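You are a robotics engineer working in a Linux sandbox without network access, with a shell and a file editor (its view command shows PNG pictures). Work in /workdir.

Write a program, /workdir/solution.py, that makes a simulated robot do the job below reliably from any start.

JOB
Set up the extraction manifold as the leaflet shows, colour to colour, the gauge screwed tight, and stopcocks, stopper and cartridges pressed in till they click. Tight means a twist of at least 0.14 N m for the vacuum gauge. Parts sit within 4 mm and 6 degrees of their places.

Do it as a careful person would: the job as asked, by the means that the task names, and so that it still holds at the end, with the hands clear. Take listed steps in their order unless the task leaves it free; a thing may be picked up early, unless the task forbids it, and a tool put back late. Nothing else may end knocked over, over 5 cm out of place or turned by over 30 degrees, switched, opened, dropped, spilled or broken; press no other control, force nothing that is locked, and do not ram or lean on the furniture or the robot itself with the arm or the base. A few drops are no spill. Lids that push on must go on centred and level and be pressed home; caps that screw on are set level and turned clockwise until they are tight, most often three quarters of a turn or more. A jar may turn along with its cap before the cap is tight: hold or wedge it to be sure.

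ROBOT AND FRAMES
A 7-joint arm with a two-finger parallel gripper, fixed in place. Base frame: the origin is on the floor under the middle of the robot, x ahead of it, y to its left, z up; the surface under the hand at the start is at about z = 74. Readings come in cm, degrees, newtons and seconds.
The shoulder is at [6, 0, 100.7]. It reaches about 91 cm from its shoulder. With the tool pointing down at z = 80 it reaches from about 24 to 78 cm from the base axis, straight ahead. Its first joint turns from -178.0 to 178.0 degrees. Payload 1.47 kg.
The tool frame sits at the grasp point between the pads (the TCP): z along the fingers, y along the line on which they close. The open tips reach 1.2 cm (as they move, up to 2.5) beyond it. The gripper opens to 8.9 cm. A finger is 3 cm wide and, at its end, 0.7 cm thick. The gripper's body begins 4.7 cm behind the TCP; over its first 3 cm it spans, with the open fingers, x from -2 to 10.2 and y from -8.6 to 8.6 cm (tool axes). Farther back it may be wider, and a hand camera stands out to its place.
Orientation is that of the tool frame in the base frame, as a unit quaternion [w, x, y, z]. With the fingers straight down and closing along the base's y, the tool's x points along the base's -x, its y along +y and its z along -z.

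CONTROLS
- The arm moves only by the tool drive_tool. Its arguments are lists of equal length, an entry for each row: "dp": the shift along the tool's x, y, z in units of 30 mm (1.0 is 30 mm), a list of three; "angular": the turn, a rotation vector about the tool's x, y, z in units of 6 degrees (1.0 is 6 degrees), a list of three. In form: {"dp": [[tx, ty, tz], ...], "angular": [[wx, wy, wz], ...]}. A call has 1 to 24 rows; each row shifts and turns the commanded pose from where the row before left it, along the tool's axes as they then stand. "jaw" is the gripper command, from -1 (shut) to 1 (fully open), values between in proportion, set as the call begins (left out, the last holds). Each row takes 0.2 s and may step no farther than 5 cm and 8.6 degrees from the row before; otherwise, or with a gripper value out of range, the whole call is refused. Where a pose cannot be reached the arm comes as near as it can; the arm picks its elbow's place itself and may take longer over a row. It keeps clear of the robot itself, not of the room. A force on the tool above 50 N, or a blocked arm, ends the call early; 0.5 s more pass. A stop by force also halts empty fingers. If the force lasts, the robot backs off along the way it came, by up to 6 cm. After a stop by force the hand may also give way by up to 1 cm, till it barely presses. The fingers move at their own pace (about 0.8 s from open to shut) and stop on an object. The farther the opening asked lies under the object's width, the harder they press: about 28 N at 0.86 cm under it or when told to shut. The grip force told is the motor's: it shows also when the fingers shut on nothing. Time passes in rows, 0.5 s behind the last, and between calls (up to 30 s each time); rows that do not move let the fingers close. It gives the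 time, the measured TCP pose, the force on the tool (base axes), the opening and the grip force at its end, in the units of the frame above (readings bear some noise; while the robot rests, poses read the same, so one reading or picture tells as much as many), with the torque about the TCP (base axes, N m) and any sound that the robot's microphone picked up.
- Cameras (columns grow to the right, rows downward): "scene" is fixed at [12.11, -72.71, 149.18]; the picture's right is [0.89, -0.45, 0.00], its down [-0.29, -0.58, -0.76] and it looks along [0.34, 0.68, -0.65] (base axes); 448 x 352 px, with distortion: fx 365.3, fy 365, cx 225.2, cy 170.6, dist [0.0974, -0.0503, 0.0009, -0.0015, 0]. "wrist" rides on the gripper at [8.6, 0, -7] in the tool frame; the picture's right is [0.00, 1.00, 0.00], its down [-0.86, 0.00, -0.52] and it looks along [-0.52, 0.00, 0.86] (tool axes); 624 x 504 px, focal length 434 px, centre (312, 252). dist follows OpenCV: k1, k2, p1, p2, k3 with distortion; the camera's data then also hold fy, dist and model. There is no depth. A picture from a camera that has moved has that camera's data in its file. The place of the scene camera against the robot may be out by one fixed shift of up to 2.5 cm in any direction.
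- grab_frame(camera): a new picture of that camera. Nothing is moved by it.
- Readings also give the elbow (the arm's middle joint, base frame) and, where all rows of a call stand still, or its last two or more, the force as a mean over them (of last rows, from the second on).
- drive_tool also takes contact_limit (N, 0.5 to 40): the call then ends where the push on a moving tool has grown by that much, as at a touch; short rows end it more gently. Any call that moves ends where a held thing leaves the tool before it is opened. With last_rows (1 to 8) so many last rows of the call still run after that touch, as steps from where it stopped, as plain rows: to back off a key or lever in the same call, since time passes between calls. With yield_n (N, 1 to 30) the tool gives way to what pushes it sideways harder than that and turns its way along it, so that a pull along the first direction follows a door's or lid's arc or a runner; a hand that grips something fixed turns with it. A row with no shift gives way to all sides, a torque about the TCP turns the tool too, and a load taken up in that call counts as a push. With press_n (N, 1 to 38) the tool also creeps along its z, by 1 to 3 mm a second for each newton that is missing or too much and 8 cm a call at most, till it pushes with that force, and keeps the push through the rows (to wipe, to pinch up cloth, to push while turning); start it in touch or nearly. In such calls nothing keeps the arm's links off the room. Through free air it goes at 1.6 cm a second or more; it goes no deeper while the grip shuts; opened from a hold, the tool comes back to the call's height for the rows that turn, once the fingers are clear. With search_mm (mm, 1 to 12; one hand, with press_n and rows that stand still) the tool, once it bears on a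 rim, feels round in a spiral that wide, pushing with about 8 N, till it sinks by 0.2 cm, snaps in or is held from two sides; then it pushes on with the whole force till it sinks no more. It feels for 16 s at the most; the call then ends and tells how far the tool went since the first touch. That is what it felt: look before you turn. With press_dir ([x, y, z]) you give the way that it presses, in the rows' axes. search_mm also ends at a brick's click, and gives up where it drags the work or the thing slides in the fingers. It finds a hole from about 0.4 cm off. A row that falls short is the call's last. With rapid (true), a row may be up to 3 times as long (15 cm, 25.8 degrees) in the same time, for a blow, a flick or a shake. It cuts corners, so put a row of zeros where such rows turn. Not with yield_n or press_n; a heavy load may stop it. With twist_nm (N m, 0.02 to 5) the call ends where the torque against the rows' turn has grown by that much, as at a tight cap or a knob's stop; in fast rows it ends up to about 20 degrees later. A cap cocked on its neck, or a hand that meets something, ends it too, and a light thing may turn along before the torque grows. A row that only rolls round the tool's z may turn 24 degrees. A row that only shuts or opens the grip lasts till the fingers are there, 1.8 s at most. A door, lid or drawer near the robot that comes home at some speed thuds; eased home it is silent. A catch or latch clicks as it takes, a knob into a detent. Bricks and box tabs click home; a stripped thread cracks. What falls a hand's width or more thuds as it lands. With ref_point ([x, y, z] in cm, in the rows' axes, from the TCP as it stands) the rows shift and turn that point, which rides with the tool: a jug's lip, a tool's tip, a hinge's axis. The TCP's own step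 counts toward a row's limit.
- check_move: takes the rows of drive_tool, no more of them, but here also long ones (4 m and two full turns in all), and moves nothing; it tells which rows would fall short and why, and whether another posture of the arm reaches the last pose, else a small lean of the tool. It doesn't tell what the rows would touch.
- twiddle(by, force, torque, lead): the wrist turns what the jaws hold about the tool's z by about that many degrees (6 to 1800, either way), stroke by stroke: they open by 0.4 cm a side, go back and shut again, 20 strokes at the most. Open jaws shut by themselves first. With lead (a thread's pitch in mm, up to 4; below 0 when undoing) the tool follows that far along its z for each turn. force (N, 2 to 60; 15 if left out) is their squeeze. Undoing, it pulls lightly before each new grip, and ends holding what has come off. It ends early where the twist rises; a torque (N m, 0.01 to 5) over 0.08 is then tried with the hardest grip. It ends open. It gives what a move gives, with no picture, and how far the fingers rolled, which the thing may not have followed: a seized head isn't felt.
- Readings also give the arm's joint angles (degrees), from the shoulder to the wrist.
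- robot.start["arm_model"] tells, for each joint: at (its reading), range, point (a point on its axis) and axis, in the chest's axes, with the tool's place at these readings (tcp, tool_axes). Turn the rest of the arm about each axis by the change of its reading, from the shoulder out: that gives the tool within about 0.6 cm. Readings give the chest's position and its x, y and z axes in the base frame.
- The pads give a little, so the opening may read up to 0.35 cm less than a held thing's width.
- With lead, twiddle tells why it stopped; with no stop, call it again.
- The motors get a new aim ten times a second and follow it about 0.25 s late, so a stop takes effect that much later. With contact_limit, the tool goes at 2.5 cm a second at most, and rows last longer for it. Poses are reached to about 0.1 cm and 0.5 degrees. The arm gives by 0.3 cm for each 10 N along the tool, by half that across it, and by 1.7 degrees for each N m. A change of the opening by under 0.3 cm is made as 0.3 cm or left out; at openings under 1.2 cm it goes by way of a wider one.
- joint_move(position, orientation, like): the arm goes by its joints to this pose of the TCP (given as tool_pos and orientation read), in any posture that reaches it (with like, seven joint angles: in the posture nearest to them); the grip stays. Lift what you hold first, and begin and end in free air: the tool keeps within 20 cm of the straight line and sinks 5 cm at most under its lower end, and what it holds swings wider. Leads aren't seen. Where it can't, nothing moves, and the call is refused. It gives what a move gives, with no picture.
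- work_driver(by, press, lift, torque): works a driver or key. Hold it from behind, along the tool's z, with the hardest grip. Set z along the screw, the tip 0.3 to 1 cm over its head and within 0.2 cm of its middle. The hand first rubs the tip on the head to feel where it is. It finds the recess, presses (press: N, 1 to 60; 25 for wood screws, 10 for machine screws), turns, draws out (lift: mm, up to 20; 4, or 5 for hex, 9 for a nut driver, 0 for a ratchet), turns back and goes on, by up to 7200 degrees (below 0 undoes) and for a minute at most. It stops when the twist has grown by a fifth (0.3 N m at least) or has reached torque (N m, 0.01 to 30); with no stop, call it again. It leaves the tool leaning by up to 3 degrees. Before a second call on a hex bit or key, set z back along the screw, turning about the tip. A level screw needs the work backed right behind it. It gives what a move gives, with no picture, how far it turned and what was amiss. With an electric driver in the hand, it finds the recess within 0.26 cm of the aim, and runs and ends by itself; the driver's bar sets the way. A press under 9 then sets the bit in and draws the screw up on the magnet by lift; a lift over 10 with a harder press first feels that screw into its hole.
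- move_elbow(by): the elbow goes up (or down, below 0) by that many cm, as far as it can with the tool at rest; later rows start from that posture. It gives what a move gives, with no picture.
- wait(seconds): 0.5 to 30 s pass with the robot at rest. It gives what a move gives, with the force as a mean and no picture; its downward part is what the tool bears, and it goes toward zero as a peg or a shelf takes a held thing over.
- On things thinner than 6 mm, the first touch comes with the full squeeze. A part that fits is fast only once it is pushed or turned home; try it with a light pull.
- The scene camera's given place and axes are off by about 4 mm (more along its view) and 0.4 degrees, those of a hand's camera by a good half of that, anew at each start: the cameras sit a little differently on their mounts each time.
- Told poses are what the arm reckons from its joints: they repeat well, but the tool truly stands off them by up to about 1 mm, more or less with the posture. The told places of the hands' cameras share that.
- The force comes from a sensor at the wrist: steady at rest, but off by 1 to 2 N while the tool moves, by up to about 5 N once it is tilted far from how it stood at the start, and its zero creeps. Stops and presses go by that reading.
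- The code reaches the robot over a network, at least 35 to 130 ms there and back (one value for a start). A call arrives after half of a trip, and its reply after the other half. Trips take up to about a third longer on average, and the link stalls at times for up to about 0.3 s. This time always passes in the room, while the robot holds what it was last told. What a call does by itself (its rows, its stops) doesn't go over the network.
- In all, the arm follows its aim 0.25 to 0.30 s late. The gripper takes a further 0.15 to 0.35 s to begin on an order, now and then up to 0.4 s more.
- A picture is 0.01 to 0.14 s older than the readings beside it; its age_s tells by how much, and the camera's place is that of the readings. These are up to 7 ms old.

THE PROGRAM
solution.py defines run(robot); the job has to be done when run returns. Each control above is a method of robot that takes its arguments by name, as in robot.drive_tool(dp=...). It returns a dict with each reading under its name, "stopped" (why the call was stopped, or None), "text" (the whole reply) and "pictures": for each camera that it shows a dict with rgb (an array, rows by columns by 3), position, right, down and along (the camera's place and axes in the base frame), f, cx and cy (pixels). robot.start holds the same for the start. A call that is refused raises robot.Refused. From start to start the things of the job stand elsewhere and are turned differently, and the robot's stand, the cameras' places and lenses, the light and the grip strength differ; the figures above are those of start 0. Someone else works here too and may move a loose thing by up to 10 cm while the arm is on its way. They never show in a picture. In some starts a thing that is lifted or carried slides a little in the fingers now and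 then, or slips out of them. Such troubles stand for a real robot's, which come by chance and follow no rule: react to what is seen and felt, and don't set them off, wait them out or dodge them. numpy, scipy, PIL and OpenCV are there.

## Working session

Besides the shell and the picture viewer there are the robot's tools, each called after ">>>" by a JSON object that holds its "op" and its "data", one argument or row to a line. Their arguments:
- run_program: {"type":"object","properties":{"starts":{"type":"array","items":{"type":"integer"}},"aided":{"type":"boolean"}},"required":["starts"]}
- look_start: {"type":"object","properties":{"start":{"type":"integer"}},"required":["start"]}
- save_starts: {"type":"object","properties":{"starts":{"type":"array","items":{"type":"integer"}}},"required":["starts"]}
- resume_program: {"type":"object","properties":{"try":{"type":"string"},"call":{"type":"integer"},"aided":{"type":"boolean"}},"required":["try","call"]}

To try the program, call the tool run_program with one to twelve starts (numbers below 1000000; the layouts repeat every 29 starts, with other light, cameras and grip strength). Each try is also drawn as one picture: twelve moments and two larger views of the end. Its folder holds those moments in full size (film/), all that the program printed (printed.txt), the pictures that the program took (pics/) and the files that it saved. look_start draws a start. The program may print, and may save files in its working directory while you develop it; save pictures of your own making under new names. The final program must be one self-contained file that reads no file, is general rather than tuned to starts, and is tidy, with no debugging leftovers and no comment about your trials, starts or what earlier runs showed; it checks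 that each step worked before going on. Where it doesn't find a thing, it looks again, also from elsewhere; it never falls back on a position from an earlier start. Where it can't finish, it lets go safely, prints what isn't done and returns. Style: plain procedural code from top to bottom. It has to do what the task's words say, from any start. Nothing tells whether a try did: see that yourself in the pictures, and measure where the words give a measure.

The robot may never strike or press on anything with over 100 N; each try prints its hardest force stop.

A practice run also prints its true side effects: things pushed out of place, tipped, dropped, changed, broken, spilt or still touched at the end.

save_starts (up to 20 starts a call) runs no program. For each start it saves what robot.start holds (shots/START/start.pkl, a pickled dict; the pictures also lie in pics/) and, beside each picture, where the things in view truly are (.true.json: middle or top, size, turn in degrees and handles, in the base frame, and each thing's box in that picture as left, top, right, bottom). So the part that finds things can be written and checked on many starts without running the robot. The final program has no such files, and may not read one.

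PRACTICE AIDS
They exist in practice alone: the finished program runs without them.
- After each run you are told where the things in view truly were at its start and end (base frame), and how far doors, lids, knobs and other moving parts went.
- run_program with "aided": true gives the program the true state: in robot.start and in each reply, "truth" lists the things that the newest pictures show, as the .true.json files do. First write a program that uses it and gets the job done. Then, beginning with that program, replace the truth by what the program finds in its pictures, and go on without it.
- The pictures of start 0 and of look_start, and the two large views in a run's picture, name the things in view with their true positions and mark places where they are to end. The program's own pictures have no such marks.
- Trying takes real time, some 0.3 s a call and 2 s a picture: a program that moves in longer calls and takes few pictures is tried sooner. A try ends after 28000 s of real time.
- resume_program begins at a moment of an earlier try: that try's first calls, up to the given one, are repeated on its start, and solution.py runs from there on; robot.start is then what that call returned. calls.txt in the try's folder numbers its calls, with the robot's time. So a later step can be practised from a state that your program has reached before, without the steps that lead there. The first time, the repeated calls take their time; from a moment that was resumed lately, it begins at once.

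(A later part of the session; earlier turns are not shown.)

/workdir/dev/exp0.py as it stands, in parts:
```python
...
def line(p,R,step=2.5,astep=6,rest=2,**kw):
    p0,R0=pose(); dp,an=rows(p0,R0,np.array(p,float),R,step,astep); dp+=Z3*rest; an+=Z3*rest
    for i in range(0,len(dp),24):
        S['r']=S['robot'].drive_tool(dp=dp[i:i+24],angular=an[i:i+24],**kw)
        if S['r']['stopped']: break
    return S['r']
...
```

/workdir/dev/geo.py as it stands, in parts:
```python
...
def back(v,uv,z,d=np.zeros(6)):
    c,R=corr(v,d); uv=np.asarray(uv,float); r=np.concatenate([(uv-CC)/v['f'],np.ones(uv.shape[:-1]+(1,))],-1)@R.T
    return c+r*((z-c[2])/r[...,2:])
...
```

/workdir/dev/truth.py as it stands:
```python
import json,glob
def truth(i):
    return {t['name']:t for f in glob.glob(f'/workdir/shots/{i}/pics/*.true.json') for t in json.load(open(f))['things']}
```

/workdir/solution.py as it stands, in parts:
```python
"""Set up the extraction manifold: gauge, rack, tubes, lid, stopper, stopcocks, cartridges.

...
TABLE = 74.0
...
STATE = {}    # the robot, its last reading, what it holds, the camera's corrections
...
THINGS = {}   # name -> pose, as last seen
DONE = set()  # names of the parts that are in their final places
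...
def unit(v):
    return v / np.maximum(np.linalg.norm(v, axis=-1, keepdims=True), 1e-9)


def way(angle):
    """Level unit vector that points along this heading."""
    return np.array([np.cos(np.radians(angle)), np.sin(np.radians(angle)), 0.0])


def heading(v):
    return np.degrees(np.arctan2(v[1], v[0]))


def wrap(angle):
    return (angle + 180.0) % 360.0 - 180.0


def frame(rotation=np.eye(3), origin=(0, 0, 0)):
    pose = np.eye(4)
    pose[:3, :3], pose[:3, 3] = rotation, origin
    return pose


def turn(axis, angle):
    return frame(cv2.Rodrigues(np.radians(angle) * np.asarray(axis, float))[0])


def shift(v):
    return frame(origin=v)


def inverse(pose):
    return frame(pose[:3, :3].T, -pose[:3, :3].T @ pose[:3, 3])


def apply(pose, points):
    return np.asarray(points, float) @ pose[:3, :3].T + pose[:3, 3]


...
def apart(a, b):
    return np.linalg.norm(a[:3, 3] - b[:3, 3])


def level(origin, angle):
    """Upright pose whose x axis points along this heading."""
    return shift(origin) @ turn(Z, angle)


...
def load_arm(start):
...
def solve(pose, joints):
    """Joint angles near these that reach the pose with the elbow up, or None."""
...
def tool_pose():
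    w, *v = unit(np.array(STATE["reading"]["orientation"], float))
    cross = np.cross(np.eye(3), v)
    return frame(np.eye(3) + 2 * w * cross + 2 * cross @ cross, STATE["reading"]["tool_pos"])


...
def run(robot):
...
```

```bash
cd /workdir && cat > src/b_things.py <<'EOF'


# ---------------------------------------------------------------- the things
# Things that stand have their origin on the table, x toward the gauge's end and y to the back.
# Small parts have it in the middle of their top, with z up and x toward a stopcock's handle.

HUES = {"red": 4, "yellow": 42, "green": 135, "blue": 226, "purple": 274}
PLACES = {"red": -8.5, "yellow": -5.5, "green": -2.5, "blue": 2.5, "purple": 5.5, "black": 8.5}
GAUGE_PORT = np.array([17.35, 0.0, 8.0])
HOLES = {"tube stand": (3.4 * np.arange(-2, 3), 4.0, 0.9),          # places along x, height, radius
         "cartridge stand": (3.6 * np.arange(-2, 3), 3.5, 0.875),
         "stopcock stand": (3.2 * np.arange(-2.5, 3), 1.6, 0.28),
         "gauge stand": (np.zeros(1), 1.9, 0.55)}
PARTS = {"stopcock": (0.6, 3.85), "stopper": (0.6, 2.65), "cartridge": (0.78, 7.4),    # radius, length
         "tube": (0.8, 10.0), "gauge": (2.1, 4.7)}
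BOXES = {  # x from, x to, y from, y to, z from, z to
    "tank": [(-11.7, 11.7, -4.75, 4.75, 0, 12.8), (11.7, 18.3, -0.95, 0.95, 4.4, 8),
             (16.8, 17.9, 0, 4.1, 5.2, 6.2)],
    "rack": [(-10.8, 10.8, -3.8, 3.8, 0, 6.2), (-0.6, 0.6, -2, 2, 6.2, 11.3)],
    "lid": [(-12.25, 12.25, -5.25, 5.25, 0, 4), (-9.2, 9.2, -0.65, 0.65, 4, 5),
            (-0.6, 0.6, -2.2, 2.2, 4, 6.6)],
    "leaflet": [(-21, 21, 2.4 * i, 19.3, 0, 6.7 * (i + 1)) for i in range(4)],
    "tube stand": [(-9.3, 9.3, -2.5, 2.5, 0, 4)],
    "cartridge stand": [(-9.9, 9.9, -2.7, 2.7, 0, 3.5)],
    "stopcock stand": [(-10.9, 10.9, -2.9, 2.9, 0, 1.6)],
    "gauge stand": [(-2.85, 2.85, -2.85, 2.85, 0, 1.9)],
    "stopcock": [(-0.6, 0.6, -0.6, 0.6, -3.85, 0), (-0.8, 1.2, -0.35, 0.35, -2.55, -0.95)],
    "stopper": [(-0.6, 0.6, -0.6, 0.6, -2.65, 0)],
    "cartridge": [(-0.8, 0.8, -0.8, 0.8, -7.4, 0), (-1.05, 1.05, -1.05, 1.05, -0.25, 0)],
    "tube": [(-0.8, 0.8, -0.8, 0.8, -10, 0)],
    "gauge": [(-2.1, 2.1, -2.1, 2.1, -2.4, 0), (-0.7, 0.7, -0.7, 0.7, -4.7, -2.4)]}
LIGHT = np.ones(3) / 3
ACROSS = np.array([[0, 0, -1.0], [1, 0, 0], [0, -1, 0]])    # a lying part's axes, its tip along x


def kind_of(name):
    first, _, rest = name.partition(" ")
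    return rest if first in HUES else name


def colour_of(name):
    first = name.split()[0]
    return first if first in HUES else "black"


def tint(colour):
    """Weights on red, green and blue that answer to this colour and not to grey."""
    if colour == "black":
        return -LIGHT
    rgb = cv2.cvtColor(np.float32([[[HUES[colour], 1, 1]]]), cv2.COLOR_HSV2RGB)[0, 0]
    return unit(rgb - rgb.mean())


def spots(xs, ys, zs):
    return np.array(list(itertools.product(np.atleast_1d(xs), np.atleast_1d(ys), np.atleast_1d(zs))), float)


def corners(box):
    return spots(box[:2], box[2:4], box[4:])


def circle(x, z, radius, count=8):
    return np.array([way(angle) * radius + (x, 0, z) for angle in np.arange(count) * 360 / count])


def lying(name):
    return abs(THINGS[name][2, 2]) < 0.7


def middle(name):
    return apply(THINGS[name], corners(BOXES[kind_of(name)][0]).mean(0))


def beside(xs, inner, outer, z):
    """Pairs of points on both sides of a strip along x: those on it, and those off it."""
    return spots(xs, [-inner, inner], z), spots(xs, [-outer, outer], z)


def templates(name):
    """The ways a thing may look on the table, as (seed, tests, own pose in the template's frame).

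    A seed is (layer, smallest and largest area of a blob in it, where that blob may be, leeway).
    A test is (colour, points on it), (colour, points on it, False) for points off it,
    or ("light", lighter points, darker points, ratio).
    """
    kind, colour = kind_of(name), colour_of(name)
    if kind == "stopcock":
        return [((colour, 1.5, 6.5, [(0, 0, 0.6)], 0.4),
                 [(colour, np.r_[spots([-1.25, -0.9], [-0.3, 0, 0.3], 0.7), spots([0, 1.25], [-0.35, 0.35], 0.7)]),
                  (colour, np.r_[spots([-2.1, 2.1], [-0.4, 0.4], 0.6), spots([-1, 0, 1], [-1.1, 1.1], 0.6)], False),
                  ("light", spots([2.0, 2.0, 2.0], 0, 0.6), spots(2.0, [-0.7, 0.7, 0.9], 0.6), 1.25),
                  ("light", spots([1.9, 2.1], 0, 0.6), spots([-2.0, -2.3], 0, 0.6), 1.2)],
                 frame(ACROSS, (-1.55, 0, 0.6)))]
    if kind == "cartridge":
        return [((colour, 1.5, 6.5, [(0, 0, 1.0)], 0.4),
                 [(colour, spots([-0.65, 0, 0.65], [-0.4, 0, 0.4], 1.2)),
                  (colour, np.r_[spots([-1.7, 1.7, 3.5], 0, 1.2), spots(0, [-1.4, 1.4], 0.9)], False),
                  ("light", *beside([3.0, 3.8], 0.35, 1.4, 0.9), 1.35),
                  ("light", *beside([-1.7], 0.3, 1.7, 1.1), 1.15),
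                  ("light", spots(3.7, [-0.3, 0.3], 0.9), spots(-3.3, [-0.3, 0.3], 0.9), 1.35)],
                 shift((-2.1, 0, 1.05)) @ turn(Y, 2.5) @ frame(ACROSS))]
    if kind == "stopper":
        return [(("dark", 1.4, 5.0, [(0.1, 0, 0.6)], 0.4),
                 [("light", *beside([-0.6, 0, 0.6], 0.3, 1.2, 0.6)[::-1], 1.8),
                  ("light", spots([-1.6, 1.5, 1.5], 0, 0.6) + spots(0, [0, -0.7, 0.7], 0),
                   spots([-0.6, 0.6, 0.6], 0, 0.6), 1.8),
                  ("light", spots(1.45, [-0.65, 0.65], 0.6), spots(1.45, [0, 0], 0.6), 1.4),
                  ("blue", circle(0, 0.6, 1.6), False)],
                 frame(ACROSS, (-0.95, 0, 0.6)))]
    if kind == "gauge":
        return [(("white", 6.0, 14.0, [(0, 0, 4.7)], 0.4),
                 [("light", circle(0, 4.7, 1.25, 16), circle(0, 4.7, 2.02, 16), 1.7),
                  ("light", circle(0, 4.7, 1.25, 16), circle(0, 4.7, 2.8, 16), 1.3)],
                 shift((0, 0, 4.7))),
                (("yellow", 0.8, 5.0, [(3.5, 0, 2.1)], 0.6),
                 [("yellow", spots([3.3, 3.8, 4.3], 0, 2.2)),
                  ("yellow", np.r_[spots([1.2, 5.5], 0, 2.1), spots(4, [-1.2, 1.2], 2.1)], False),
                  ("light", *beside([0.6, 1.2, 1.8], 1.6, 3.0, 2.1)[::-1], 1.6)],
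                 frame(ACROSS, (0, 0, 2.1)))]
    if kind == "tank":
        return [(("yellow", 4.0, 25.0, [(16.0, 0.5, 6.0)], 1.2),
                 [("yellow", spots([13, 14, 15, 16], 0, 5.7)),
                  ("yellow", spots(17.35, [1.6, 2.4, 3.2], 5.7)),
                  ("yellow", np.r_[spots([14, 15], [-1.2, 1.2], 5.7), spots([16.2, 18.5], 3.2, 5.7)], False),
                  ("yellow", circle(17.35, 8.0, 0.72)),
                  ("light", circle(17.35, 8.0, 0.72), circle(17.35, 8.0, 0.2), 1.3)],
                 np.eye(4))]
    if kind in ("rack", "lid"):
        _, length, _, width, _, z = BOXES[kind][0]
        last, plate = circle(8.5, z, 1.15), circle(8.5, z, 1.7)
        return [(("red", 1.5, 7.0, [(-8.5, 0, z)], 0.5),
                 [(ring, circle(PLACES[ring], z, 1.12, 12)) for ring in ("purple", "yellow", "red")]
                 + [("light", *beside(np.linspace(-9, 9, 5), width - 1.2, width + 2.5, z), 1.2),
                    ("light", plate, last, 2.0) if kind == "lid" else ("light", last, plate * 1.0, 0.6)],
                 np.eye(4))]
    places, z, radius = HOLES[kind]
    _, length, _, width, _, _ = BOXES[kind][0]
    holes = spots(places, [0, 0], z)
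    sunk = ("light", spots(places, [-radius - 0.6, radius + 0.6], z), holes, 1.5)
    top = spots(np.linspace(0.6 - length, length - 0.6, 7), [0.6 - width, width - 0.6], z)
    around = spots(np.linspace(-length, length, 7), [-width - 0.7, width + 0.7], z)
    ends = spots([-length - 0.8, length + 0.8], [-1.5, 0, 1.5], z)
    if kind == "cartridge stand":
        return [(("dark", 1.0, 4.0, [(0, 0, z)], 0.3), [sunk, ("blue", top)], np.eye(4))]
    if kind == "stopcock stand":
        return [(("dark", 0.08, 0.7, [(1.6, 0, z)], 0.15),
                 [sunk, ("light", spots([-8, 8], 0.9, z), spots([-8, 8], 0, z), 1.5), ("blue", top, False)],
                 np.eye(4))]
    if kind == "gauge stand":
        inside = np.r_[spots([-2.2, 2.2], [-2, 0, 2], z), spots([-2, 0, 2], [-2.2, 2.2], z)]
        outside = np.r_[spots([-4, 4], [-2, 0, 2], 0), spots([-2, 0, 2], [-4, 4], 0)]
        return [(("dark", 0.5, 1.6, [(0, 0, z)], 0.2),
                 [("light", circle(0, z, 1.0), circle(0, z, 0.3), 1.6), ("light", outside, inside, 1.2),
                  ("blue", inside, False)], np.eye(4))]
    return [(("blue", 50.0, 260.0, [(0, 0, z - 0.7)], 2.0),
             [("blue", top), ("blue", np.r_[around, ends], False)], np.eye(4))]


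def edges(name):
    """A thing's visible edges, as (form, place, sizes, weights that read higher on the inner side)."""
    kind, paint, here = kind_of(name), tint(colour_of(name)), np.eye(4)
    if kind == "stopcock":
        return [("rod", here, (-3.1, 0, 0.6), paint), ("sides", here, (-3.75, -3.25, 0.2), LIGHT)]
    if kind == "stopper":
        return [("rod", here, (-1.9, 0, 0.6), paint), ("rod", here, (-2.65, -2.0, 0.2), paint)]
    if kind == "cartridge":
        return [("sleeve", here, (-3.1, -1.1, 0.79), paint), ("sides", here, (-6.2, -3.4, 0.78), LIGHT),
                ("rod", here, (-7.4, -6.8, 0.2), LIGHT)]
    if kind == "tube":
        return [("sleeve", here, (-3.2, -0.9, 0.81), paint)]
    if kind == "gauge":
        return [("ring", here, (1.88,), LIGHT), ("sides", here, (-2.2, -0.5, 2.05), -LIGHT),
                ("sides", here, (-4.6, -3.6, 0.45), tint("yellow"))]
    if kind == "tank":
        brass = tint("yellow")
        return [("ring", shift(GAUGE_PORT), (0.5,), -LIGHT),
                ("sides", shift(GAUGE_PORT), (-3.2, -0.1, 0.92), brass),
                ("sides", shift((0, 0, 5.7)) @ turn(Y, 90), (12.8, 15.6, 0.45), brass),
                ("plate", shift((0, 0, 12.6)), (11.7, 4.75), LIGHT)]
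    _, length, _, width, _, z = BOXES[kind][0]
    if kind == "rack":
        return [("ring", shift((PLACES[ring], 0, z)), (radius,), sign * tint(ring))
                for ring in HUES for radius, sign in ((1.41, 1), (0.95, -1))]
    if kind == "lid":
        return ([("ring", shift((x, 0, z)), (1.32,), tint(ring)) for ring, x in PLACES.items()]
                + [("ring", shift((x, 0, 5.0)), (0.3,), -LIGHT) for x in PLACES.values()])
    if kind == "tube stand":
        return [("plate", shift((0, 0, z)), (length, width), tint("blue"))]
    places, _, radius = HOLES[kind]
    holes = [("ring", shift((x, 0, z)), (radius,), -LIGHT) for x in places]
    return holes + [("plate", shift((0, 0, z)), (length, width), -LIGHT)] * (kind == "gauge stand")
EOF
cat > src/c_vision.py <<'EOF'


# ---------------------------------------------------------------- pictures

def told_camera(picture):
    return frame(np.array([picture["right"], picture["down"], picture["along"]]).T, picture["position"])


def fingertip(gap):
    """How far the fingers reach beyond the grasp point at this opening."""
    return np.interp(gap, [2.4, 4.0, 6.0, 7.5, 8.9], [2.5, 2.42, 2.15, 1.8, 1.2])


def make_view(picture):
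    """A wrist picture with its white balanced, where it was taken, and what the hand hides in it."""
    rgb = picture["rgb"].astype(np.float32)
    lens = np.array([[picture["f"], 0, picture["cx"] - 0.5], [0, picture["f"], picture["cy"] - 0.5], [0, 0, 1]])
    if picture.get("dist") is not None:
        rgb = cv2.undistort(rgb, lens, np.array(picture["dist"], float))
    sample = rgb[::6, ::6].reshape(-1, 3)
    plain = sample[(np.ptp(sample, axis=1) < 0.3 * sample.max(1)) & (sample.min(1) > 40) & (sample.max(1) < 245)]
    if len(plain) > 100:
        rgb /= np.median(plain / plain.mean(1, keepdims=True), axis=0).astype(np.float32)
    tool, rotation = tool_pose(), told_camera(picture)[:3, :3]
    lever = rotation @ STATE["mount"][:3, :3].T @ STATE["mount"][:3, 3]
    view = dict(rgb=rgb, lens=lens, tool=tool, told=frame(rotation, tool[:3, 3] + lever))
    gap = STATE["reading"]["finger_gap"]
    inner, tip = gap / 2 - 0.2, fingertip(gap)
    hulls = [apply(tool, corners((-1.8, 1.8, side * inner, side * (inner + thick), tip - 5.5, end)))
             for side in (-1, 1) for thick, end in ((1.2, tip + 0.3), (1.9, tip - 0.6), (4.0, tip - 3.0))]
    if STATE["held"]:
        hulls += [apply(tool @ STATE["grip"], corners(box)) for box in BOXES[kind_of(STATE["held"])]]
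    view["hidden"] = np.zeros(rgb.shape[:2], np.uint8)
    for points in hulls:
        cv2.fillConvexPoly(view["hidden"], cv2.convexHull(project(view, points).astype(np.int32)), 1)
    return view


def camera_of(view):
    return view["told"] @ STATE["correction"]


def project(view, points):
    seen = apply(inverse(camera_of(view)), points) @ view["lens"].T
    return (seen[..., :2] / np.maximum(seen[..., 2:], 0.5)).astype(np.float32)


def at_height(view, pixel, z):
    """The point at this height that a pixel shows, or None."""
    camera = camera_of(view)
    ray = unit(camera[:3, :3] @ np.linalg.solve(view["lens"], [*pixel, 1.0]))
    return camera[:3, 3] + ray * (z - camera[2, 3]) / ray[2] if ray[2] < -0.4 else None


def layers_of(view):
    """Maps of each colour, of brightness, and of dark and white spots; blank where the hand is."""
    if "layers" not in view:
        rgb = cv2.GaussianBlur(view["rgb"], (0, 0), 0.6)
        hue, saturation, _ = cv2.split(cv2.cvtColor(rgb, cv2.COLOR_RGB2HSV))
        vivid = np.clip((saturation - 0.22) / 0.12, 0, 1) * np.clip((np.ptp(rgb, axis=2) - 8) / 6, 0, 1)
        layers = {colour: vivid * np.clip((26 - np.abs(wrap(hue - angle))) / 8, 0, 1)
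                  for colour, angle in HUES.items()}
        light = np.log(rgb.mean(2) + 4)
        scale = view["lens"][0, 0] / max(camera_of(view)[2, 3] - TABLE - 2, 12)
        small, large = (np.ones((int(size * scale) | 1,) * 2, np.uint8) for size in (2.4, 5.0))
        layers.update(light=light, dark=cv2.morphologyEx(light, cv2.MORPH_BLACKHAT, small) / 0.9,
                      white=cv2.morphologyEx(light, cv2.MORPH_TOPHAT, large) / 0.8 * (1 - vivid))
        view["layers"] = {key: np.where(view["hidden"], np.nan, layer).astype(np.float32)
                          for key, layer in layers.items()}
    return view["layers"]


def read(view, layer, points):
    pixels = project(view, points)
    return cv2.remap(layers_of(view)[layer], pixels[..., 0], pixels[..., 1], cv2.INTER_LINEAR, borderValue=np.nan)


# ---------------------------------------------------------------- finding things

def blobs(view, layer, smallest, largest, z):
    """The middles of a layer's blobs that, at this height, have an area in this range."""
    _, _, stats, centres = cv2.connectedComponentsWithStats((layers_of(view)[layer] > 0.5).astype(np.uint8))
    camera, found = camera_of(view), []
    for area, centre in zip(stats[1:, 4], centres[1:]):
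        point = at_height(view, centre, z) if area > 5 else None
        if point is not None:
            depth = (point - camera[:3, 3]) @ camera[:3, 2]
            if smallest < area * (depth / view["lens"][0, 0]) ** 2 < largest:
                found.append(point)
    return found


def match(views, tests, anchor, guesses):
    """How well the views show a template, 0 to 1, for each guess (x, y, heading) of its anchor."""
    least, total = np.ones(len(guesses)), np.zeros(len(guesses))
    for layer, points, *rest in tests:
        alive = least > 0.15
        if not alive.any():
            break
        spin, origin = np.exp(1j * np.radians(guesses[alive, 2:])), guesses[alive, :1] + 1j * guesses[alive, 1:2]

        def values(points):
            flat = origin + spin * (points[:, 0] - anchor[0] + 1j * (points[:, 1] - anchor[1]))
            world = np.stack([flat.real, flat.imag, np.broadcast_to(TABLE + points[:, 2], flat.shape)], -1)
            return np.hstack([read(view, layer, world) for view in views])

        passed = values(points)
        if layer == "light":
            passed = np.clip(1 + (passed - values(rest[0]) - np.log(rest[1])) / abs(np.log(rest[1])), 0, 1)
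        elif rest:
            passed = 1 - passed
        share = np.nansum(passed, 1) / np.maximum(np.isfinite(passed).sum(1), 0.8 * len(points))
        least[alive] = np.minimum(least[alive], share)
        total[alive] += share
    return 0.6 * least + 0.4 * total / len(tests)


def best_match(views, tests, anchor, point, leeway, headings):
    """The template's best score and frame with its anchor near this point."""
    steps = np.linspace(-1, 1, 5)
    guesses = spots(point[0] + leeway * steps, point[1] + leeway * steps, headings)
    spread = np.array([leeway / 2, leeway / 2, headings[1] - headings[0]])
    for _ in range(3):
        scores = match(views, tests, anchor, guesses)
        best = guesses[scores.argmax()]
        if scores.max() < 0.35:
            break
        near = (scores > scores.max() - 0.02) & (np.abs(guesses - best) <= 2 * spread).all(1)
        best = guesses[near].mean(0)
        guesses, spread = best + spots(steps, steps, steps) * spread, spread / 2
    return scores.max(), level((best[0], best[1], TABLE), best[2]) @ shift((-anchor[0], -anchor[1], 0))


def candidates(view, name, near=None, reach=0.0):
    """(score, pose) of all that looks like this thing in a view, leaving out what is known as another."""
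    found, eye = [], camera_of(view)[:3, 3]
    solid = boxes_of([other for other in THINGS if other != name and kind_of(other) not in PARTS
                      and other != "tank"])
    for (layer, smallest, largest, anchors, leeway), tests, own in templates(name):
        size = max(np.linalg.norm((test[1] - anchors[0])[:, :2], axis=1).max() for test in tests)
        for point in blobs(view, layer, smallest, largest, TABLE + anchors[0][2]):
            if near is not None and np.linalg.norm((point - near)[:2]) > reach + size:
                continue
            if distances(solid, np.linspace(point, eye, 40)).min(initial=1) < 0:
                continue
            score, pose = best_match([view], tests, anchors[0], point, leeway,
                                     np.arange(0, 360, np.clip(25 / size, 2, 10)))
            if score > 0.55:
                found.append((score, pose @ own))
    return found


def find(views, name, near=None, reach=0.0):
    """The pose on which the views agree best, or None."""
    found = [one for view in views for one in candidates(view, name, near, reach)]

    def backing(one):
        return sum(score - 0.5 for score, pose in found if apart(pose, one[1]) < 1.5) + one[0]

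    return max(found, key=backing)[1] if found else None


def find_leaflet(views):
    """The leaflet stands behind the tank; its lower edge is a long white line on the table."""
    along = np.linspace(-20, 20, 15)
    tests = [("light", spots(along, 0.5, 0.9), spots(along, -1.2, 0), 1.3),
             ("light", spots([-20, -19, 19, 20], 0.6, 1.0), spots([-22.5, -23.5, 22.5, 23.5], 0, 0), 1.3)]
    tank = THINGS["tank"]
    tries = [best_match(views, tests, (0, 0, 0), apply(tank, (x, y, 0)), 2.0,
                        heading(tank[:3, 0]) + np.arange(-24, 25, 3))
             for x in range(-15, 16, 5) for y in range(10, 41, 5)]
    score, pose = max(tries, key=lambda one: one[0])
    return pose if score > 0.55 else None


# ---------------------------------------------------------------- measuring things

def outline(form, sizes, eye):
    """Points on a form's edges as seen from the eye, the way the edge runs there, and the way out."""
    spokes = circle(0, 0, 1, 24)
    around = np.cross(Z, spokes)
    if form == "ring":
        shown = slice(None, None, 1 if sizes[0] > 0.6 else 2) if unit(eye)[2] > 0.25 else slice(0)
        return sizes[0] * spokes[shown], around[shown], spokes[shown]
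    if form == "plate":
        length, width = sizes
        long = spots(np.arange(1 - length, length - 0.9, 0.5), [-width, width], 0)
        short = spots([-length, length], np.arange(1 - width, width - 0.9, 0.5), 0)
        outward = np.r_[np.sign(long * Y), np.sign(short * X)]
        return np.r_[long, short], np.cross(Z, outward), outward
    low, high, radius = sizes
    graze = radius / max(np.hypot(*eye[:2]), radius)
    facing = spokes @ way(heading(eye)) - graze
    sides = np.array([way(heading(eye) + side * np.degrees(np.arccos(graze))) for side in (-1, 1)])
    heights = np.linspace(low + 0.08, high - 0.08, max(3, int((high - low) / 0.25)))
    pieces = [(radius * sides + Z * z, np.array([Z, Z]), sides) for z in heights]
    for z, up in ((low, -1), (high, 1)) * (form != "sides"):
        shown = facing < -0.2 if form == "rod" and (eye[2] - z) * up > 0 else facing > 0.2
        shown &= (radius > 0.3) | (np.arange(24) % 3 == 0)
        pieces.append((radius * spokes[shown] + Z * z, around[shown], up * Z + spokes[shown] * (form == "rod")))
    return [np.concatenate(column) for column in zip(*pieces)]


def trace(view, shape, pose, reach, masked):
    """Look across each edge: its points, their normals in the picture, how far off and how sharp it is."""
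    eye, pieces = camera_of(view)[:3, 3], []
    for form, place, sizes, weights in shape:
        here = pose @ place
        points, runs, outward = outline(form, sizes, apply(inverse(here), eye))
        pieces.append([apply(here, points + 0.05 * step) for step in (0, runs, outward)]
                      + [np.tile(weights, (len(points), 1)), np.full(len(points), 5.0 if form == "plate" else 1.0)])
    points, ahead, outside, weights, stretch = [np.concatenate(column) for column in zip(*pieces)]
    pixels = project(view, points)
    runs = unit(project(view, ahead) - pixels)
    normals = runs[:, ::-1] * [1, -1]
    normals *= np.sign(np.sum(normals * (project(view, outside) - pixels), 1, keepdims=True))
    steps = np.arange(-reach - 3, reach + 3.1, 0.5)
    across = pixels[:, None] + steps[:, None] * normals[:, None]
    profile = 0
    for along in np.linspace(-1, 1, 5):
        grid = (across + (along * stretch[:, None] * runs)[:, None]).astype(np.float32)
        profile += cv2.remap(view["rgb"], grid[..., 0], grid[..., 1], cv2.INTER_LINEAR,
                             borderMode=cv2.BORDER_REPLICATE) / 5
    fall = -2 * gaussian_filter1d(np.einsum("nsc,nc->ns", profile, weights), 1.6, order=1)
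    rows = np.arange(len(points))
    peak = 5 + (fall / (1 + (steps / (1.5 * reach)) ** 2))[:, 5:-5].argmax(1)
    before, top, after = fall[rows, peak - 1], fall[rows, peak], fall[rows, peak + 1]
    offset = steps[peak] + np.clip(0.25 * (before - after) / np.minimum(before - 2 * top + after, -1e-6), -1, 1)
    sharp = np.clip((top * np.sqrt(stretch) - 1.2) / 3, 0, 1) * (np.abs(steps[peak]) <= reach)
    grid = across[:, [len(steps) // 2 - 4, len(steps) // 2 + 4]].astype(np.float32)
    shown = ~cv2.remap(view["hidden"] * np.uint8(masked), grid[..., 0], grid[..., 1], cv2.INTER_NEAREST,
                       borderValue=1).any(1)
    return points[shown], normals[shown], offset[shown], sharp[shown]


def fit(views, shape, prior, axes, spread, reaches=(8, 5, 3, 2, 2), masked=True, calibrate=False):
    """Move a shape till its edges lie on those in the views; gives its pose and the share that then fits.

    spread tells how far off the prior may be: along the three axes, then in turns about them.
    To calibrate, the camera's correction is fitted as well.
    """
    spread = np.r_[spread[:3], np.radians(spread[3:]), [0.4] * 3, np.radians([0.4] * 3)]
    count, change, pose, share = 12 if calibrate else 6, np.zeros(12), prior, 0.0
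    for reach in reaches:
        slopes, offsets, sharps = [], [], []
        for view in views:
            points, normals, offset, sharp = trace(view, shape, pose, reach, masked)
            camera = camera_of(view)
            seen = apply(inverse(camera), points)
            pull = np.c_[normals, -np.sum(normals * seen[:, :2], 1) / seen[:, 2]] * view["lens"][0, 0] / seen[:, 2:]
            world = pull @ camera[:3, :3].T
            slopes.append(np.c_[world @ axes, np.cross(points - pose[:3, 3], world) @ axes,
                                -pull, -np.cross(seen, pull)][:, :count])
            offsets.append(offset)
            sharps.append(sharp)
        slope, offset, sharp = np.vstack(slopes), np.concatenate(offsets), np.concatenate(sharps)
        if len(offset) < 10:
            return prior, 0.0
        stiffness, step = np.diag(spread[:count] ** -2.0), np.zeros(count)
        for tolerance in np.geomspace(reach, max(0.6, reach / 4), 6):
            weight = sharp / (1 + ((offset - slope @ step) / tolerance) ** 2) ** 2
            step = np.linalg.solve(slope.T * weight @ slope + stiffness,
                                   slope.T * weight @ offset - stiffness @ change[:count])
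        share = np.mean(sharp * (np.abs(offset - slope @ step) < 1.0))
        change[:count] += step
        pose = frame(cv2.Rodrigues(axes @ change[3:6])[0] @ prior[:3, :3], prior[:3, 3] + axes @ change[:3])
        if calibrate:
            STATE["correction"] = frame(cv2.Rodrigues(change[9:])[0], change[6:9])
    return pose, share


# ---------------------------------------------------------------- clearance

def boxes_of(names):
    """The things' boxes as arrays of rotations, middles and half sizes."""
    boxes = [(THINGS[name], np.reshape(box, (3, 2))) for name in names for box in BOXES[kind_of(name)]]
    return (np.reshape([pose[:3, :3] for pose, _ in boxes], (-1, 3, 3)),
            np.reshape([apply(pose, box.mean(1)) for pose, box in boxes], (-1, 1, 3)),
            np.reshape([np.ptp(box, axis=1) / 2 for _, box in boxes], (-1, 1, 3)))


def distances(boxes, points):
    """Each point's distance from the nearest box, below zero inside it."""
    rotations, middles, halves = boxes
    beyond = np.abs((points - middles) @ rotations) - halves
    return (np.linalg.norm(np.maximum(beyond, 0), axis=2) + np.minimum(beyond.max(2), 0)).min(0, initial=99)
EOF
cat > dev/build.py <<'EOF'
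import sys,glob,re
final='--final' in sys.argv
extra=[a for a in sys.argv[1:] if not a.startswith('--')]
src=''.join(open(f).read() for f in sorted(glob.glob('/workdir/src/[a-z]_*.py')))
open('/workdir/dev/lib.py','w').write(src)
if '--lib' not in sys.argv:
    if final: src=''.join(l for l in src.splitlines(True) if not l.rstrip().endswith('#DBG'))
    open('/workdir/solution.py','w').write(src+''.join(open(e).read() for e in extra))
    print(len(src.splitlines()),'lines')
EOF
cat > dev/common.py <<'EOF'
import sys,pickle,glob,time,os,subprocess
subprocess.run([sys.executable,'/workdir/dev/build.py','--lib'])
sys.path.insert(0,'/workdir/dev')
from lib import *
import lib
NOM=frame(np.array([[0, 1, 0], [-0.8554, 0, -0.518], [-0.518, 0, 0.8554]]).T, (8.6, 0, -7.02))
def reset(i=0):
    s=pickle.load(open(f'/workdir/shots/{i if i<15 else 0}/start.pkl','rb')); load_arm(s)
    THINGS.clear(); DONE.clear(); STATE.update(reading=s,mount=NOM,correction=np.eye(4),held=None,grip=np.eye(4))
def load(f):
    d=pickle.load(open(f,'rb'))
    if 'pictures' in d: STATE['reading']=d['state']; v=make_view(d['pictures']['wrist'])
    else:
        STATE['reading']=d['reading']
        if 'state' in d: STATE.update(d['state']); THINGS.clear(); THINGS.update(d['things'])
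        v=make_view(d['picture'])
    v['name']=f[-24:-4]; return v
def canvas(v,s=1): return cv2.resize(np.clip(v['rgb'],0,255).astype(np.uint8)[:,:,::-1].copy(),None,fx=s,fy=s,interpolation=cv2.INTER_CUBIC)
def draw_boxes(im,v,names,s=1):
    for n in names:
        for b in BOXES[kind_of(n)]:
            p=project(v,apply(THINGS[n],corners(b)))
            if np.abs(p).max()>3000: continue
            p=((p+.5)*s).astype(int)
            for i in range(8):
                for k in (1,2,4):
                    if not i&k: cv2.line(im,tuple(map(int,p[i])),tuple(map(int,p[i|k])),(0,255,255),1)
def draw_fit(v,shape,pose,s=3,masked=True,size=None,gamma=0.7):
    pts,n,off,sh=trace(v,shape,pose,3,masked); px=project(v,pts)
    im=(255*(canvas(v,s)/255.)**gamma).astype(np.uint8)
    for p,nn,o,w in zip(px,n,off,sh):
        q=(p+.5)*s; cv2.circle(im,(int(q[0]),int(q[1])),1,(0,255,0) if w>.5 and abs(o)<1 else (0,0,255),-1)
    if len(px)==0: return im[:50,:50]
    lo=np.maximum((px.min(0)-14)*s,0).astype(int); hi=((px.max(0)+14)*s).astype(int)
    im=im[lo[1]:hi[1],lo[0]:hi[0]]
    if size: k=size/max(im.shape[:2]); im=cv2.resize(im,None,fx=k,fy=k,interpolation=cv2.INTER_AREA if k<1 else cv2.INTER_CUBIC)
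    return im
def tile(ims,cols,out='/workdir/v/a.png'):
    h=max(i.shape[0] for i in ims); w=max(i.shape[1] for i in ims)
    ims=[cv2.copyMakeBorder(i,0,h-i.shape[0]+2,0,w-i.shape[1]+2,0) for i in ims]
    while len(ims)%cols: ims.append(ims[0]*0)
    cv2.imwrite(out,np.vstack([np.hstack(ims[i:i+cols]) for i in range(0,len(ims),cols)]))
EOF
cat > dev/t_find.py <<'EOF'
from common import *
from truth import truth
NAMES=['lid','rack','cartridge stand','tube stand','stopcock stand','tank','leaflet','gauge stand','gauge','stopper']+[f'{c} {k}' for k in('stopcock','cartridge') for c in HUES]
for i in map(int,sys.argv[1:]):
    reset(i); vs=[load(f) for f in sorted(glob.glob(f'/workdir/runs/012_start{i}/s*.pkl'))]
    T=truth(i); t0=time.time(); out=[]
    for n in NAMES:
        if n=='leaflet': p=find_leaflet(vs) if 'tank' in THINGS else None; c=[]
        else: p=find(vs,n); c=[x for v in vs for x in candidates(v,n)]
        if p is None: out.append(f'{n}:MISSING'); continue
        THINGS[n]=p
        good=max([s for s,q in c if apart(q,p)<1.5],default=0); bad=max([s for s,q in c if apart(q,p)>=1.5],default=0)
        tn={'lid':'manifold lid','rack':'collection rack'}.get(n,n.replace('cartridge','extraction cartridge'))
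        e=np.linalg.norm(middle(n)[:2]-T[tn]['centre'][:2]) if tn in T else -1
        if n=='leaflet': r=inverse(THINGS['tank'])@p; out.append(f'leaf {r[:2,3].round(0)} {heading(r[:3,0]):.0f}')
        elif good<.85 or bad>0 or e>.7: out.append(f'{n}:{good:.2f}/{bad:.2f} e{e:.1f}')
    print(i,f'{time.time()-t0:.0f}s','; '.join(out))
    pickle.dump(dict(THINGS),open(f'/tmp/things{i}.pkl','wb'))
    ims=[]
    for v in vs:
        im=canvas(v); im[cv2.morphologyEx(v['hidden'],cv2.MORPH_GRADIENT,np.ones((2,2)))>0]=(255,0,255); draw_boxes(im,v,THINGS); ims.append(cv2.resize(im,None,fx=.6,fy=.6,interpolation=cv2.INTER_AREA))
    tile(ims,4,f'/workdir/v/f{i}.png')
EOF
cd dev && python t_find.py 0 1 7
```

```text
0 7s lid:0.83/0.00 e0.4; rack:1.00/0.58 e0.1; cartridge stand:1.00/0.91 e-1.0; tube stand:1.00/0.86 e-1.0; stopcock stand:1.00/0.94 e-1.0; tank:1.00/0.93 e-1.0; leaf [ 3. 25.] -5; gauge stand:0.83/0.77 e-1.0; gauge:0.71/0.70 e-1.0; stopper:1.00/1.00 e-1.0; red stopcock:1.00/0.86 e0.4; yellow stopcock:1.00/0.88 e0.3; green stopcock:0.86/1.00 e14.0; blue stopcock:0.86/1.00 e24.1; purple stopcock:1.00/0.86 e0.2; blue cartridge:1.00/0.58 e0.3
1 7s rack:1.00/0.59 e0.3; cartridge stand:0.88/0.84 e-1.0; tube stand:1.00/0.84 e-1.0; stopcock stand:0.79/0.89 e-1.0; leaf [ 3. 22.] 10; gauge stand:0.73/0.69 e-1.0; gauge:0.74/0.64 e-1.0; stopper:1.00/0.86 e-1.0; red stopcock:1.00/0.86 e0.6; yellow stopcock:1.00/0.85 e0.7; blue stopcock:1.00/0.86 e0.6; purple stopcock:1.00/0.86 e0.7; green cartridge:MISSING
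7 7s lid:0.77/0.00 e0.3; cartridge stand:1.00/0.86 e-1.0; tube stand:1.00/0.75 e-1.0; stopcock stand:0.80/0.99 e-1.0; tank:1.00/0.99 e-1.0; leaf [ 2. 23.] 5; gauge stand:0.79/0.71 e-1.0; gauge:1.00/1.00 e-1.0; stopper:0.99/0.98 e-1.0; red stopcock:1.00/0.86 e0.4; yellow stopcock:0.99/0.86 e0.3; green stopcock:1.00/0.86 e0.5; blue stopcock:0.82/0.00 e93.8; purple stopcock:1.00/0.86 e0.3; yellow cartridge:1.00/0.72 e0.5; blue cartridge:MISSING; purple cartridge:1.00/0.77 e-1.0
```

View /workdir/v/f0.png

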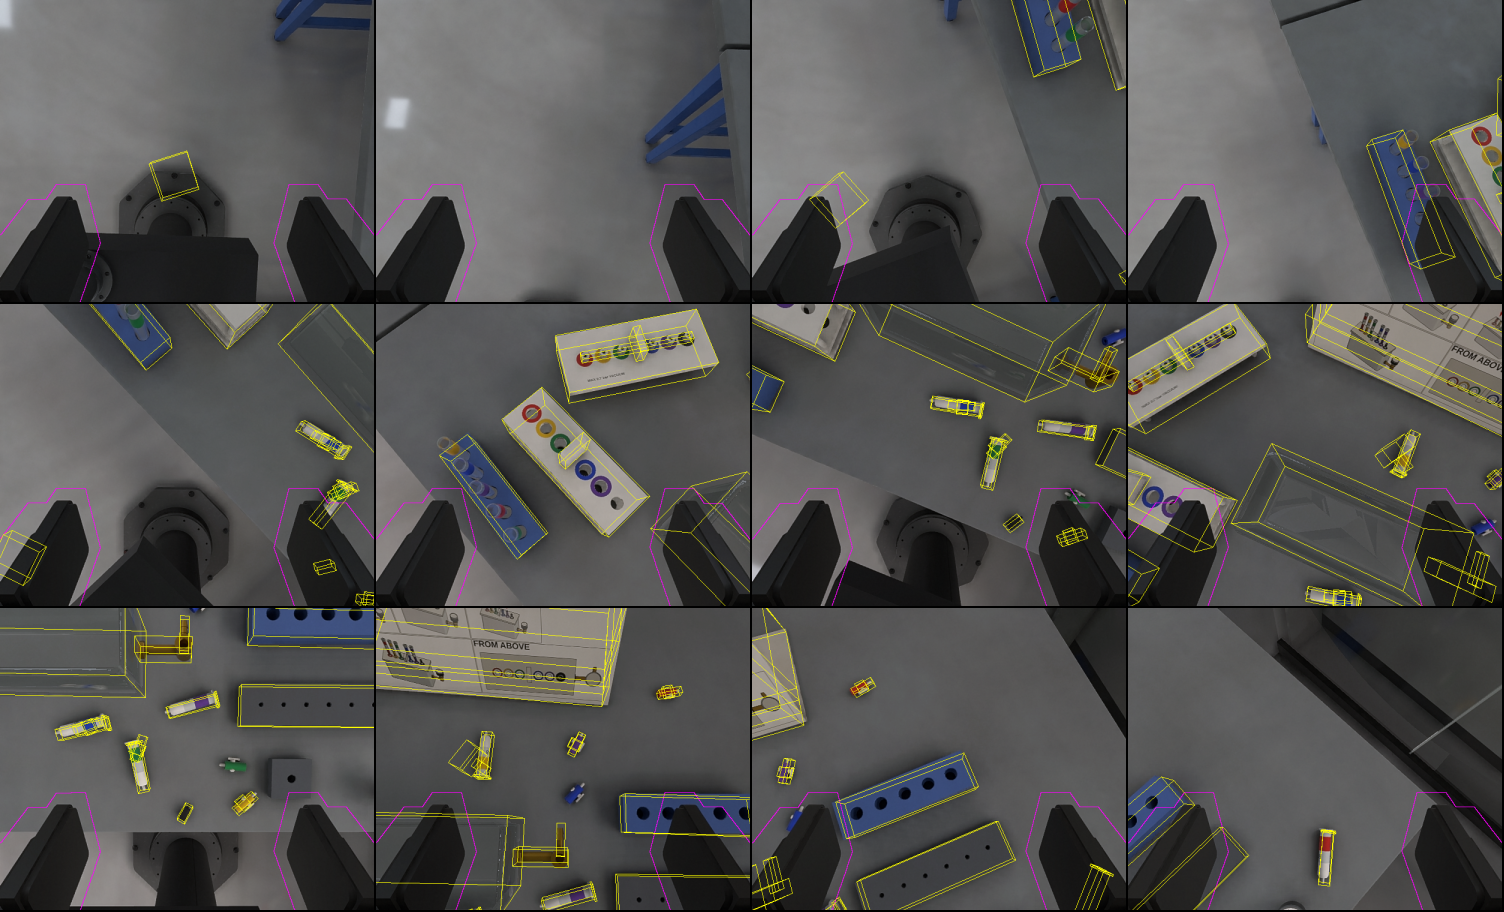

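```bash
cd /workdir/dev && cat > t_cand.py <<'EOF'
from common import *
i=int(sys.argv[1]); reset(i); vs=[load(f) for f in sorted(glob.glob(f'/workdir/runs/012_start{i}/s*.pkl'))]
THINGS.update(pickle.load(open(f'/tmp/things{i}.pkl','rb')))
for n in sys.argv[2:]:
    print(n,[(v['name'][-5:],round(s,2),*p[:2,3].round(1).tolist()) for v in vs for s,p in candidates(v,n)])
EOF
python t_cand.py 0 "green stopcock" "red stopcock" tank "stopcock stand" "cartridge stand" stopper gauge "gauge stand"
```

```text
green stopcock [('s1_40', np.float64(0.71), 43.7, 44.5), ('s2_40', np.float64(0.86), 43.1, 7.7), ('s3_40', np.float64(0.86), 44.9, 7.8), ('s4_40', np.float64(0.86), 42.8, 8.0), ('s4_40', np.float64(1.0), 41.9, -8.9)]
red stopcock [('s1_40', np.float64(0.82), 44.9, 47.6), ('s4_55', np.float64(1.0), 82.5, -16.3), ('s5_55', np.float64(1.0), 82.7, -16.0), ('s6_55', np.float64(0.86), 41.7, -39.1)]
tank [('s3_40', np.float64(0.93), 59.3, 17.7), ('s4_40', np.float64(1.0), 57.4, 17.7), ('s4_55', np.float64(1.0), 57.1, 17.7)]
stopcock stand [('s0_40', np.float64(0.7), -1.9, 29.9), ('s0_40', np.float64(0.66), 10.8, 29.3), ('s0_40', np.float64(0.59), 3.9, 27.0), ('s0_40', np.float64(0.56), -5.2, 20.9), ('s0_40', np.float64(0.65), -5.8, 20.2), ('s1_40', np.float64(0.58), 44.3, 44.8), ('s1_40', np.float64(0.63), 37.0, 38.6), ('s1_40', np.float64(0.59), 47.2, 35.5), ('s1_40', np.float64(0.58), 17.1, 30.4), ('s1_40', np.float64(0.58), 14.3, 30.5), ('s1_40', np.float64(0.59), 18.2, 28.0), ('s1_40', np.float64(0.66), 8.4, 28.3), ('s1_40', np.float64(0.59), 20.0, 19.4), ('s2_40', np.float64(0.66), 21.3, 27.5), ('s2_40', np.float64(0.6), 24.9, 22.2), ('s2_40', np.float64(0.67), 27.8, 16.4), ('s2_40', np.float64(0.67), 17.1, 22.5), ('s2_40', np.float64(0.62), 22.2, 13.0), ('s2_55', np.float64(0.56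), 42.8, 57.0), ('s2_55', np.float64(0.57), 42.5, 52.8), ('s3_40', np.float64(0.65), 59.8, -1.8), ('s3_40', np.float64(0.57), 46.3, 12.6), ('s3_40', np.float64(0.58), 52.7, -5.6), ('s3_40', np.float64(0.56), 47.5, 8.6), ('s3_40', np.float64(0.65), 32.3, 15.7), ('s3_40', np.float64(0.7), 28.8, 16.6), ('s3_40', np.float64(0.67), 26.8, 2.0), ('s3_40', np.float64(0.57), 22.9, 3.1), ('s3_55', np.float64(0.58), 82.2, 30.4), ('s3_55', np.float64(0.59), 82.4, 32.1), ('s3_55', np.float64(0.61), 82.2, 26.5), ('s3_55', np.float64(0.86), 81.8, 24.7), ('s3_55', np.float64(0.89), 82.0, 25.8), ('s3_55', np.float64(0.92), 81.8, 23.6), ('s3_55', np.float64(0.91), 81.7, 21.9), ('s3_55', np.float64(0.91), 81.5, 19.9), ('s3_55', np.float64(0.9), 81.4, 18.2), ('s3_55', np.float64(0.9), 81.3, 16.3), ('s3_55', np.float64(0.91), 81.1, 14.1), ('s3_55', np.float64(0.9), 80.7, 9.1), ('s3_55', np.float64(0.71), 80.6, 7.0), ('s3_55', np.float64(0.7), 80.3, 5.4), ('s3_55', np.float64(0.67), 80.3, 3.7), ('s3_55', np.float64(0.66), 80.2, 2.3), ('s3_55', np.float64(0.67), 55.1, 47.6), ('s4_40', np.float64(0.58), 65.2, -2.5), ('s4_40', np.float64(0.82), 50.8, -8.9), ('s4_40', np.float64(0.86), 51.0, -12.0), ('s4_40', np.float64(1.0), 51.0, -18.6), ('s4_40', np.float64(1.0), 51.0, -18.5), ('s4_40', np.float64(0.66), 51.0, -24.9), ('s4_40', np.float64(0.73), 51.1, -5.5), ('s4_40', np.float64(0.71), 51.0, -21.7), ('s4_40', np.float64(0.62), 48.9, 10.1), ('s4_40', np.float64(0.58), 45.9, 5.3), ('s4_40', np.float64(0.65), 35.8, -8.2), ('s4_40', np.float64(0.64), 36.2, -8.1), ('s4_40', np.float64(0.67), 37.6, -9.8), ('s4_40', np.float64(0.66), 32.0, 6.3), ('s4_40', np.float64(0.65), 30.1, 8.9), ('s4_40', np.float64(0.68), 30.6, -5.5), ('s4_55', np.float64(0.6), 82.7, 30.5), ('s4_55', np.float64(0.66), 82.4, 27.6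), ('s4_55', np.float64(0.94), 82.0, 23.0), ('s4_55', np.float64(0.93), 81.8, 19.2), ('s4_55', np.float64(0.91), 81.6, 16.2), ('s4_55', np.float64(0.93), 81.5, 15.2), ('s4_55', np.float64(0.93), 81.2, 11.8), ('s4_55', np.float64(0.94), 81.0, 8.3), ('s4_55', np.float64(0.94), 80.7, 5.4), ('s4_55', np.float64(0.94), 80.6, 3.6), ('s4_55', np.float64(0.94), 80.4, 0.9), ('s4_55', np.float64(0.6), 80.1, -2.9), ('s4_55', np.float64(0.55), 59.2, -7.3), ('s4_55', np.float64(0.66), 57.9, 0.1), ('s4_55', np.float64(0.62), 58.7, 1.1), ('s4_55', np.float64(0.56), 56.1, 8.1), ('s4_55', np.float64(0.64), 55.4, 8.2), ('s4_55', np.float64(0.56), 53.1, 6.7), ('s4_55', np.float64(0.61), 51.1, -5.4), ('s4_55', np.float64(0.66), 51.4, -9.0), ('s4_55', np.float64(0.57), 51.5, 2.1), ('s5_55', np.float64(0.57), 80.4, 1.3), ('s5_55', np.float64(0.67), 51.2, -28.2), ('s5_55', np.float64(0.7), 50.8, -25.0), ('s5_55', np.float64(1.0), 50.9, -18.6), ('s5_55', np.float64(1.0), 50.9, -18.5), ('s5_55', np.float64(0.76), 51.2, -12.1), ('s5_55', np.float64(0.69), 50.9, -12.1), ('s5_55', np.float64(0.56), 51.7, -5.7)]
cartridge stand [('s4_40', np.float64(0.55), 62.4, -14.9), ('s4_40', np.float64(0.55), 62.3, -18.7), ('s5_55', np.float64(0.58), 65.6, -18.9), ('s5_55', np.float64(0.64), 62.3, -25.3), ('s5_55', np.float64(0.83), 62.4, -21.8), ('s5_55', np.float64(1.0), 62.3, -18.8), ('s5_55', np.float64(0.91), 62.3, -15.2), ('s5_55', np.float64(0.72), 62.3, -11.6)]
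stopper [('s0_40', np.float64(0.63), 18.3, 58.5), ('s0_40', np.float64(0.57), 23.2, 55.9), ('s0_40', np.float64(0.56), 24.8, 55.6), ('s0_40', np.float64(0.79), 28.0, 56.8), ('s0_55', np.float64(1.0), 31.9, 85.3), ('s0_55', np.float64(0.7), 30.5, 68.8), ('s1_40', np.float64(0.57), 47.4, 46.0), ('s2_40', np.float64(0.71), 49.3, 14.6), ('s2_40', np.float64(0.75), 19.7, 14.1), ('s2_55', np.float64(0.64), 42.2, 47.4), ('s3_40', np.float64(0.76), 64.4, -0.5), ('s3_40', np.float64(0.84), 59.9, -4.1), ('s3_40', np.float64(0.73), 48.6, 16.6), ('s3_40', np.float64(0.65), 49.6, 14.4), ('s3_40', np.float64(0.84), 52.5, -1.7), ('s3_40', np.float64(0.64), 53.0, -1.8), ('s3_40', np.float64(0.87), 42.1, -11.8), ('s3_40', np.float64(1.0), 34.0, 0.9), ('s3_55', np.float64(0.7), 72.8, 13.2), ('s3_55', np.float64(0.76), 54.7, 40.9), ('s3_55', np.float64(0.93), 72.0, -0.9), ('s4_40', np.float64(0.99), 59.1, 0.8), ('s4_40', np.float64(0.73), 51.0, -7.1), ('s4_40', np.float64(0.79), 52.6, -1.8), ('s4_40', np.float64(0.71), 49.2, 14.4), ('s4_40', np.float64(0.63), 49.8, 14.0), ('s4_40', np.float64(0.69), 44.1, 8.2), ('s4_40', np.float64(0.72), 42.6, -7.6), ('s4_40', np.float64(1.0), 33.9, 0.9), ('s4_40', np.float64(0.61), 20.5, -6.5), ('s4_55', np.float64(0.72), 82.7, -15.8), ('s4_55', np.float64(0.74), 66.7, -2.3), ('s6_55', np.float64(0.7), 37.4, -30.2)]
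gauge [('s3_40', np.float64(0.66), 60.2, 0.1), ('s3_55', np.float64(0.69), 53.2, 33.9), ('s3_55', np.float64(0.7), 47.8, 16.7), ('s3_55', np.float64(0.71), 71.4, 15.4), ('s4_40', np.float64(0.64), 41.1, -10.4), ('s4_55', np.float64(0.66), 51.1, 0.6), ('s4_55', np.float64(0.66), 73.4, 11.4)]
gauge stand [('s0_40', np.float64(0.83), 3.1, 33.6), ('s0_40', np.float64(0.58), -3.4, 30.1), ('s0_40', np.float64(0.72), 9.3, 29.9), ('s0_40', np.float64(0.67), -7.0, 21.6), ('s0_55', np.float64(0.59), 17.6, 66.5), ('s1_40', np.float64(0.56), 44.8, 44.1), ('s1_40', np.float64(0.77), 19.8, 28.1), ('s1_40', np.float64(0.66), 14.9, 25.2), ('s2_40', np.float64(0.65), 48.4, 16.0), ('s2_40', np.float64(0.76), 28.6, 22.6), ('s2_40', np.float64(0.7), 22.5, 26.1), ('s2_40', np.float64(0.65), 23.9, 19.2), ('s2_40', np.float64(0.62), 18.9, 22.4), ('s2_55', np.float64(0.62), 58.8, 54.0), ('s3_40', np.float64(0.67), 60.0, -3.0), ('s3_40', np.float64(0.74), 29.7, 10.3), ('s3_55', np.float64(0.65), 52.3, 33.2), ('s4_40', np.float64(0.59), 60.9, -8.2), ('s4_40', np.float64(0.56), 59.4, 0.0), ('s4_40', np.float64(0.61), 44.7, 6.6), ('s4_40', np.float64(0.72), 40.6, -14.8), ('s4_40', np.float64(0.57), 31.8, -4.4), ('s4_40', np.float64(0.71), 30.1, -7.2), ('s4_55', np.float64(0.58), 70.7, 13.5), ('s4_55', np.float64(0.59), 70.1, 11.1), ('s4_55', np.float64(0.56), 58.3, 0.7), ('s4_55', np.float64(0.57), 50.0, 0.1)]
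```

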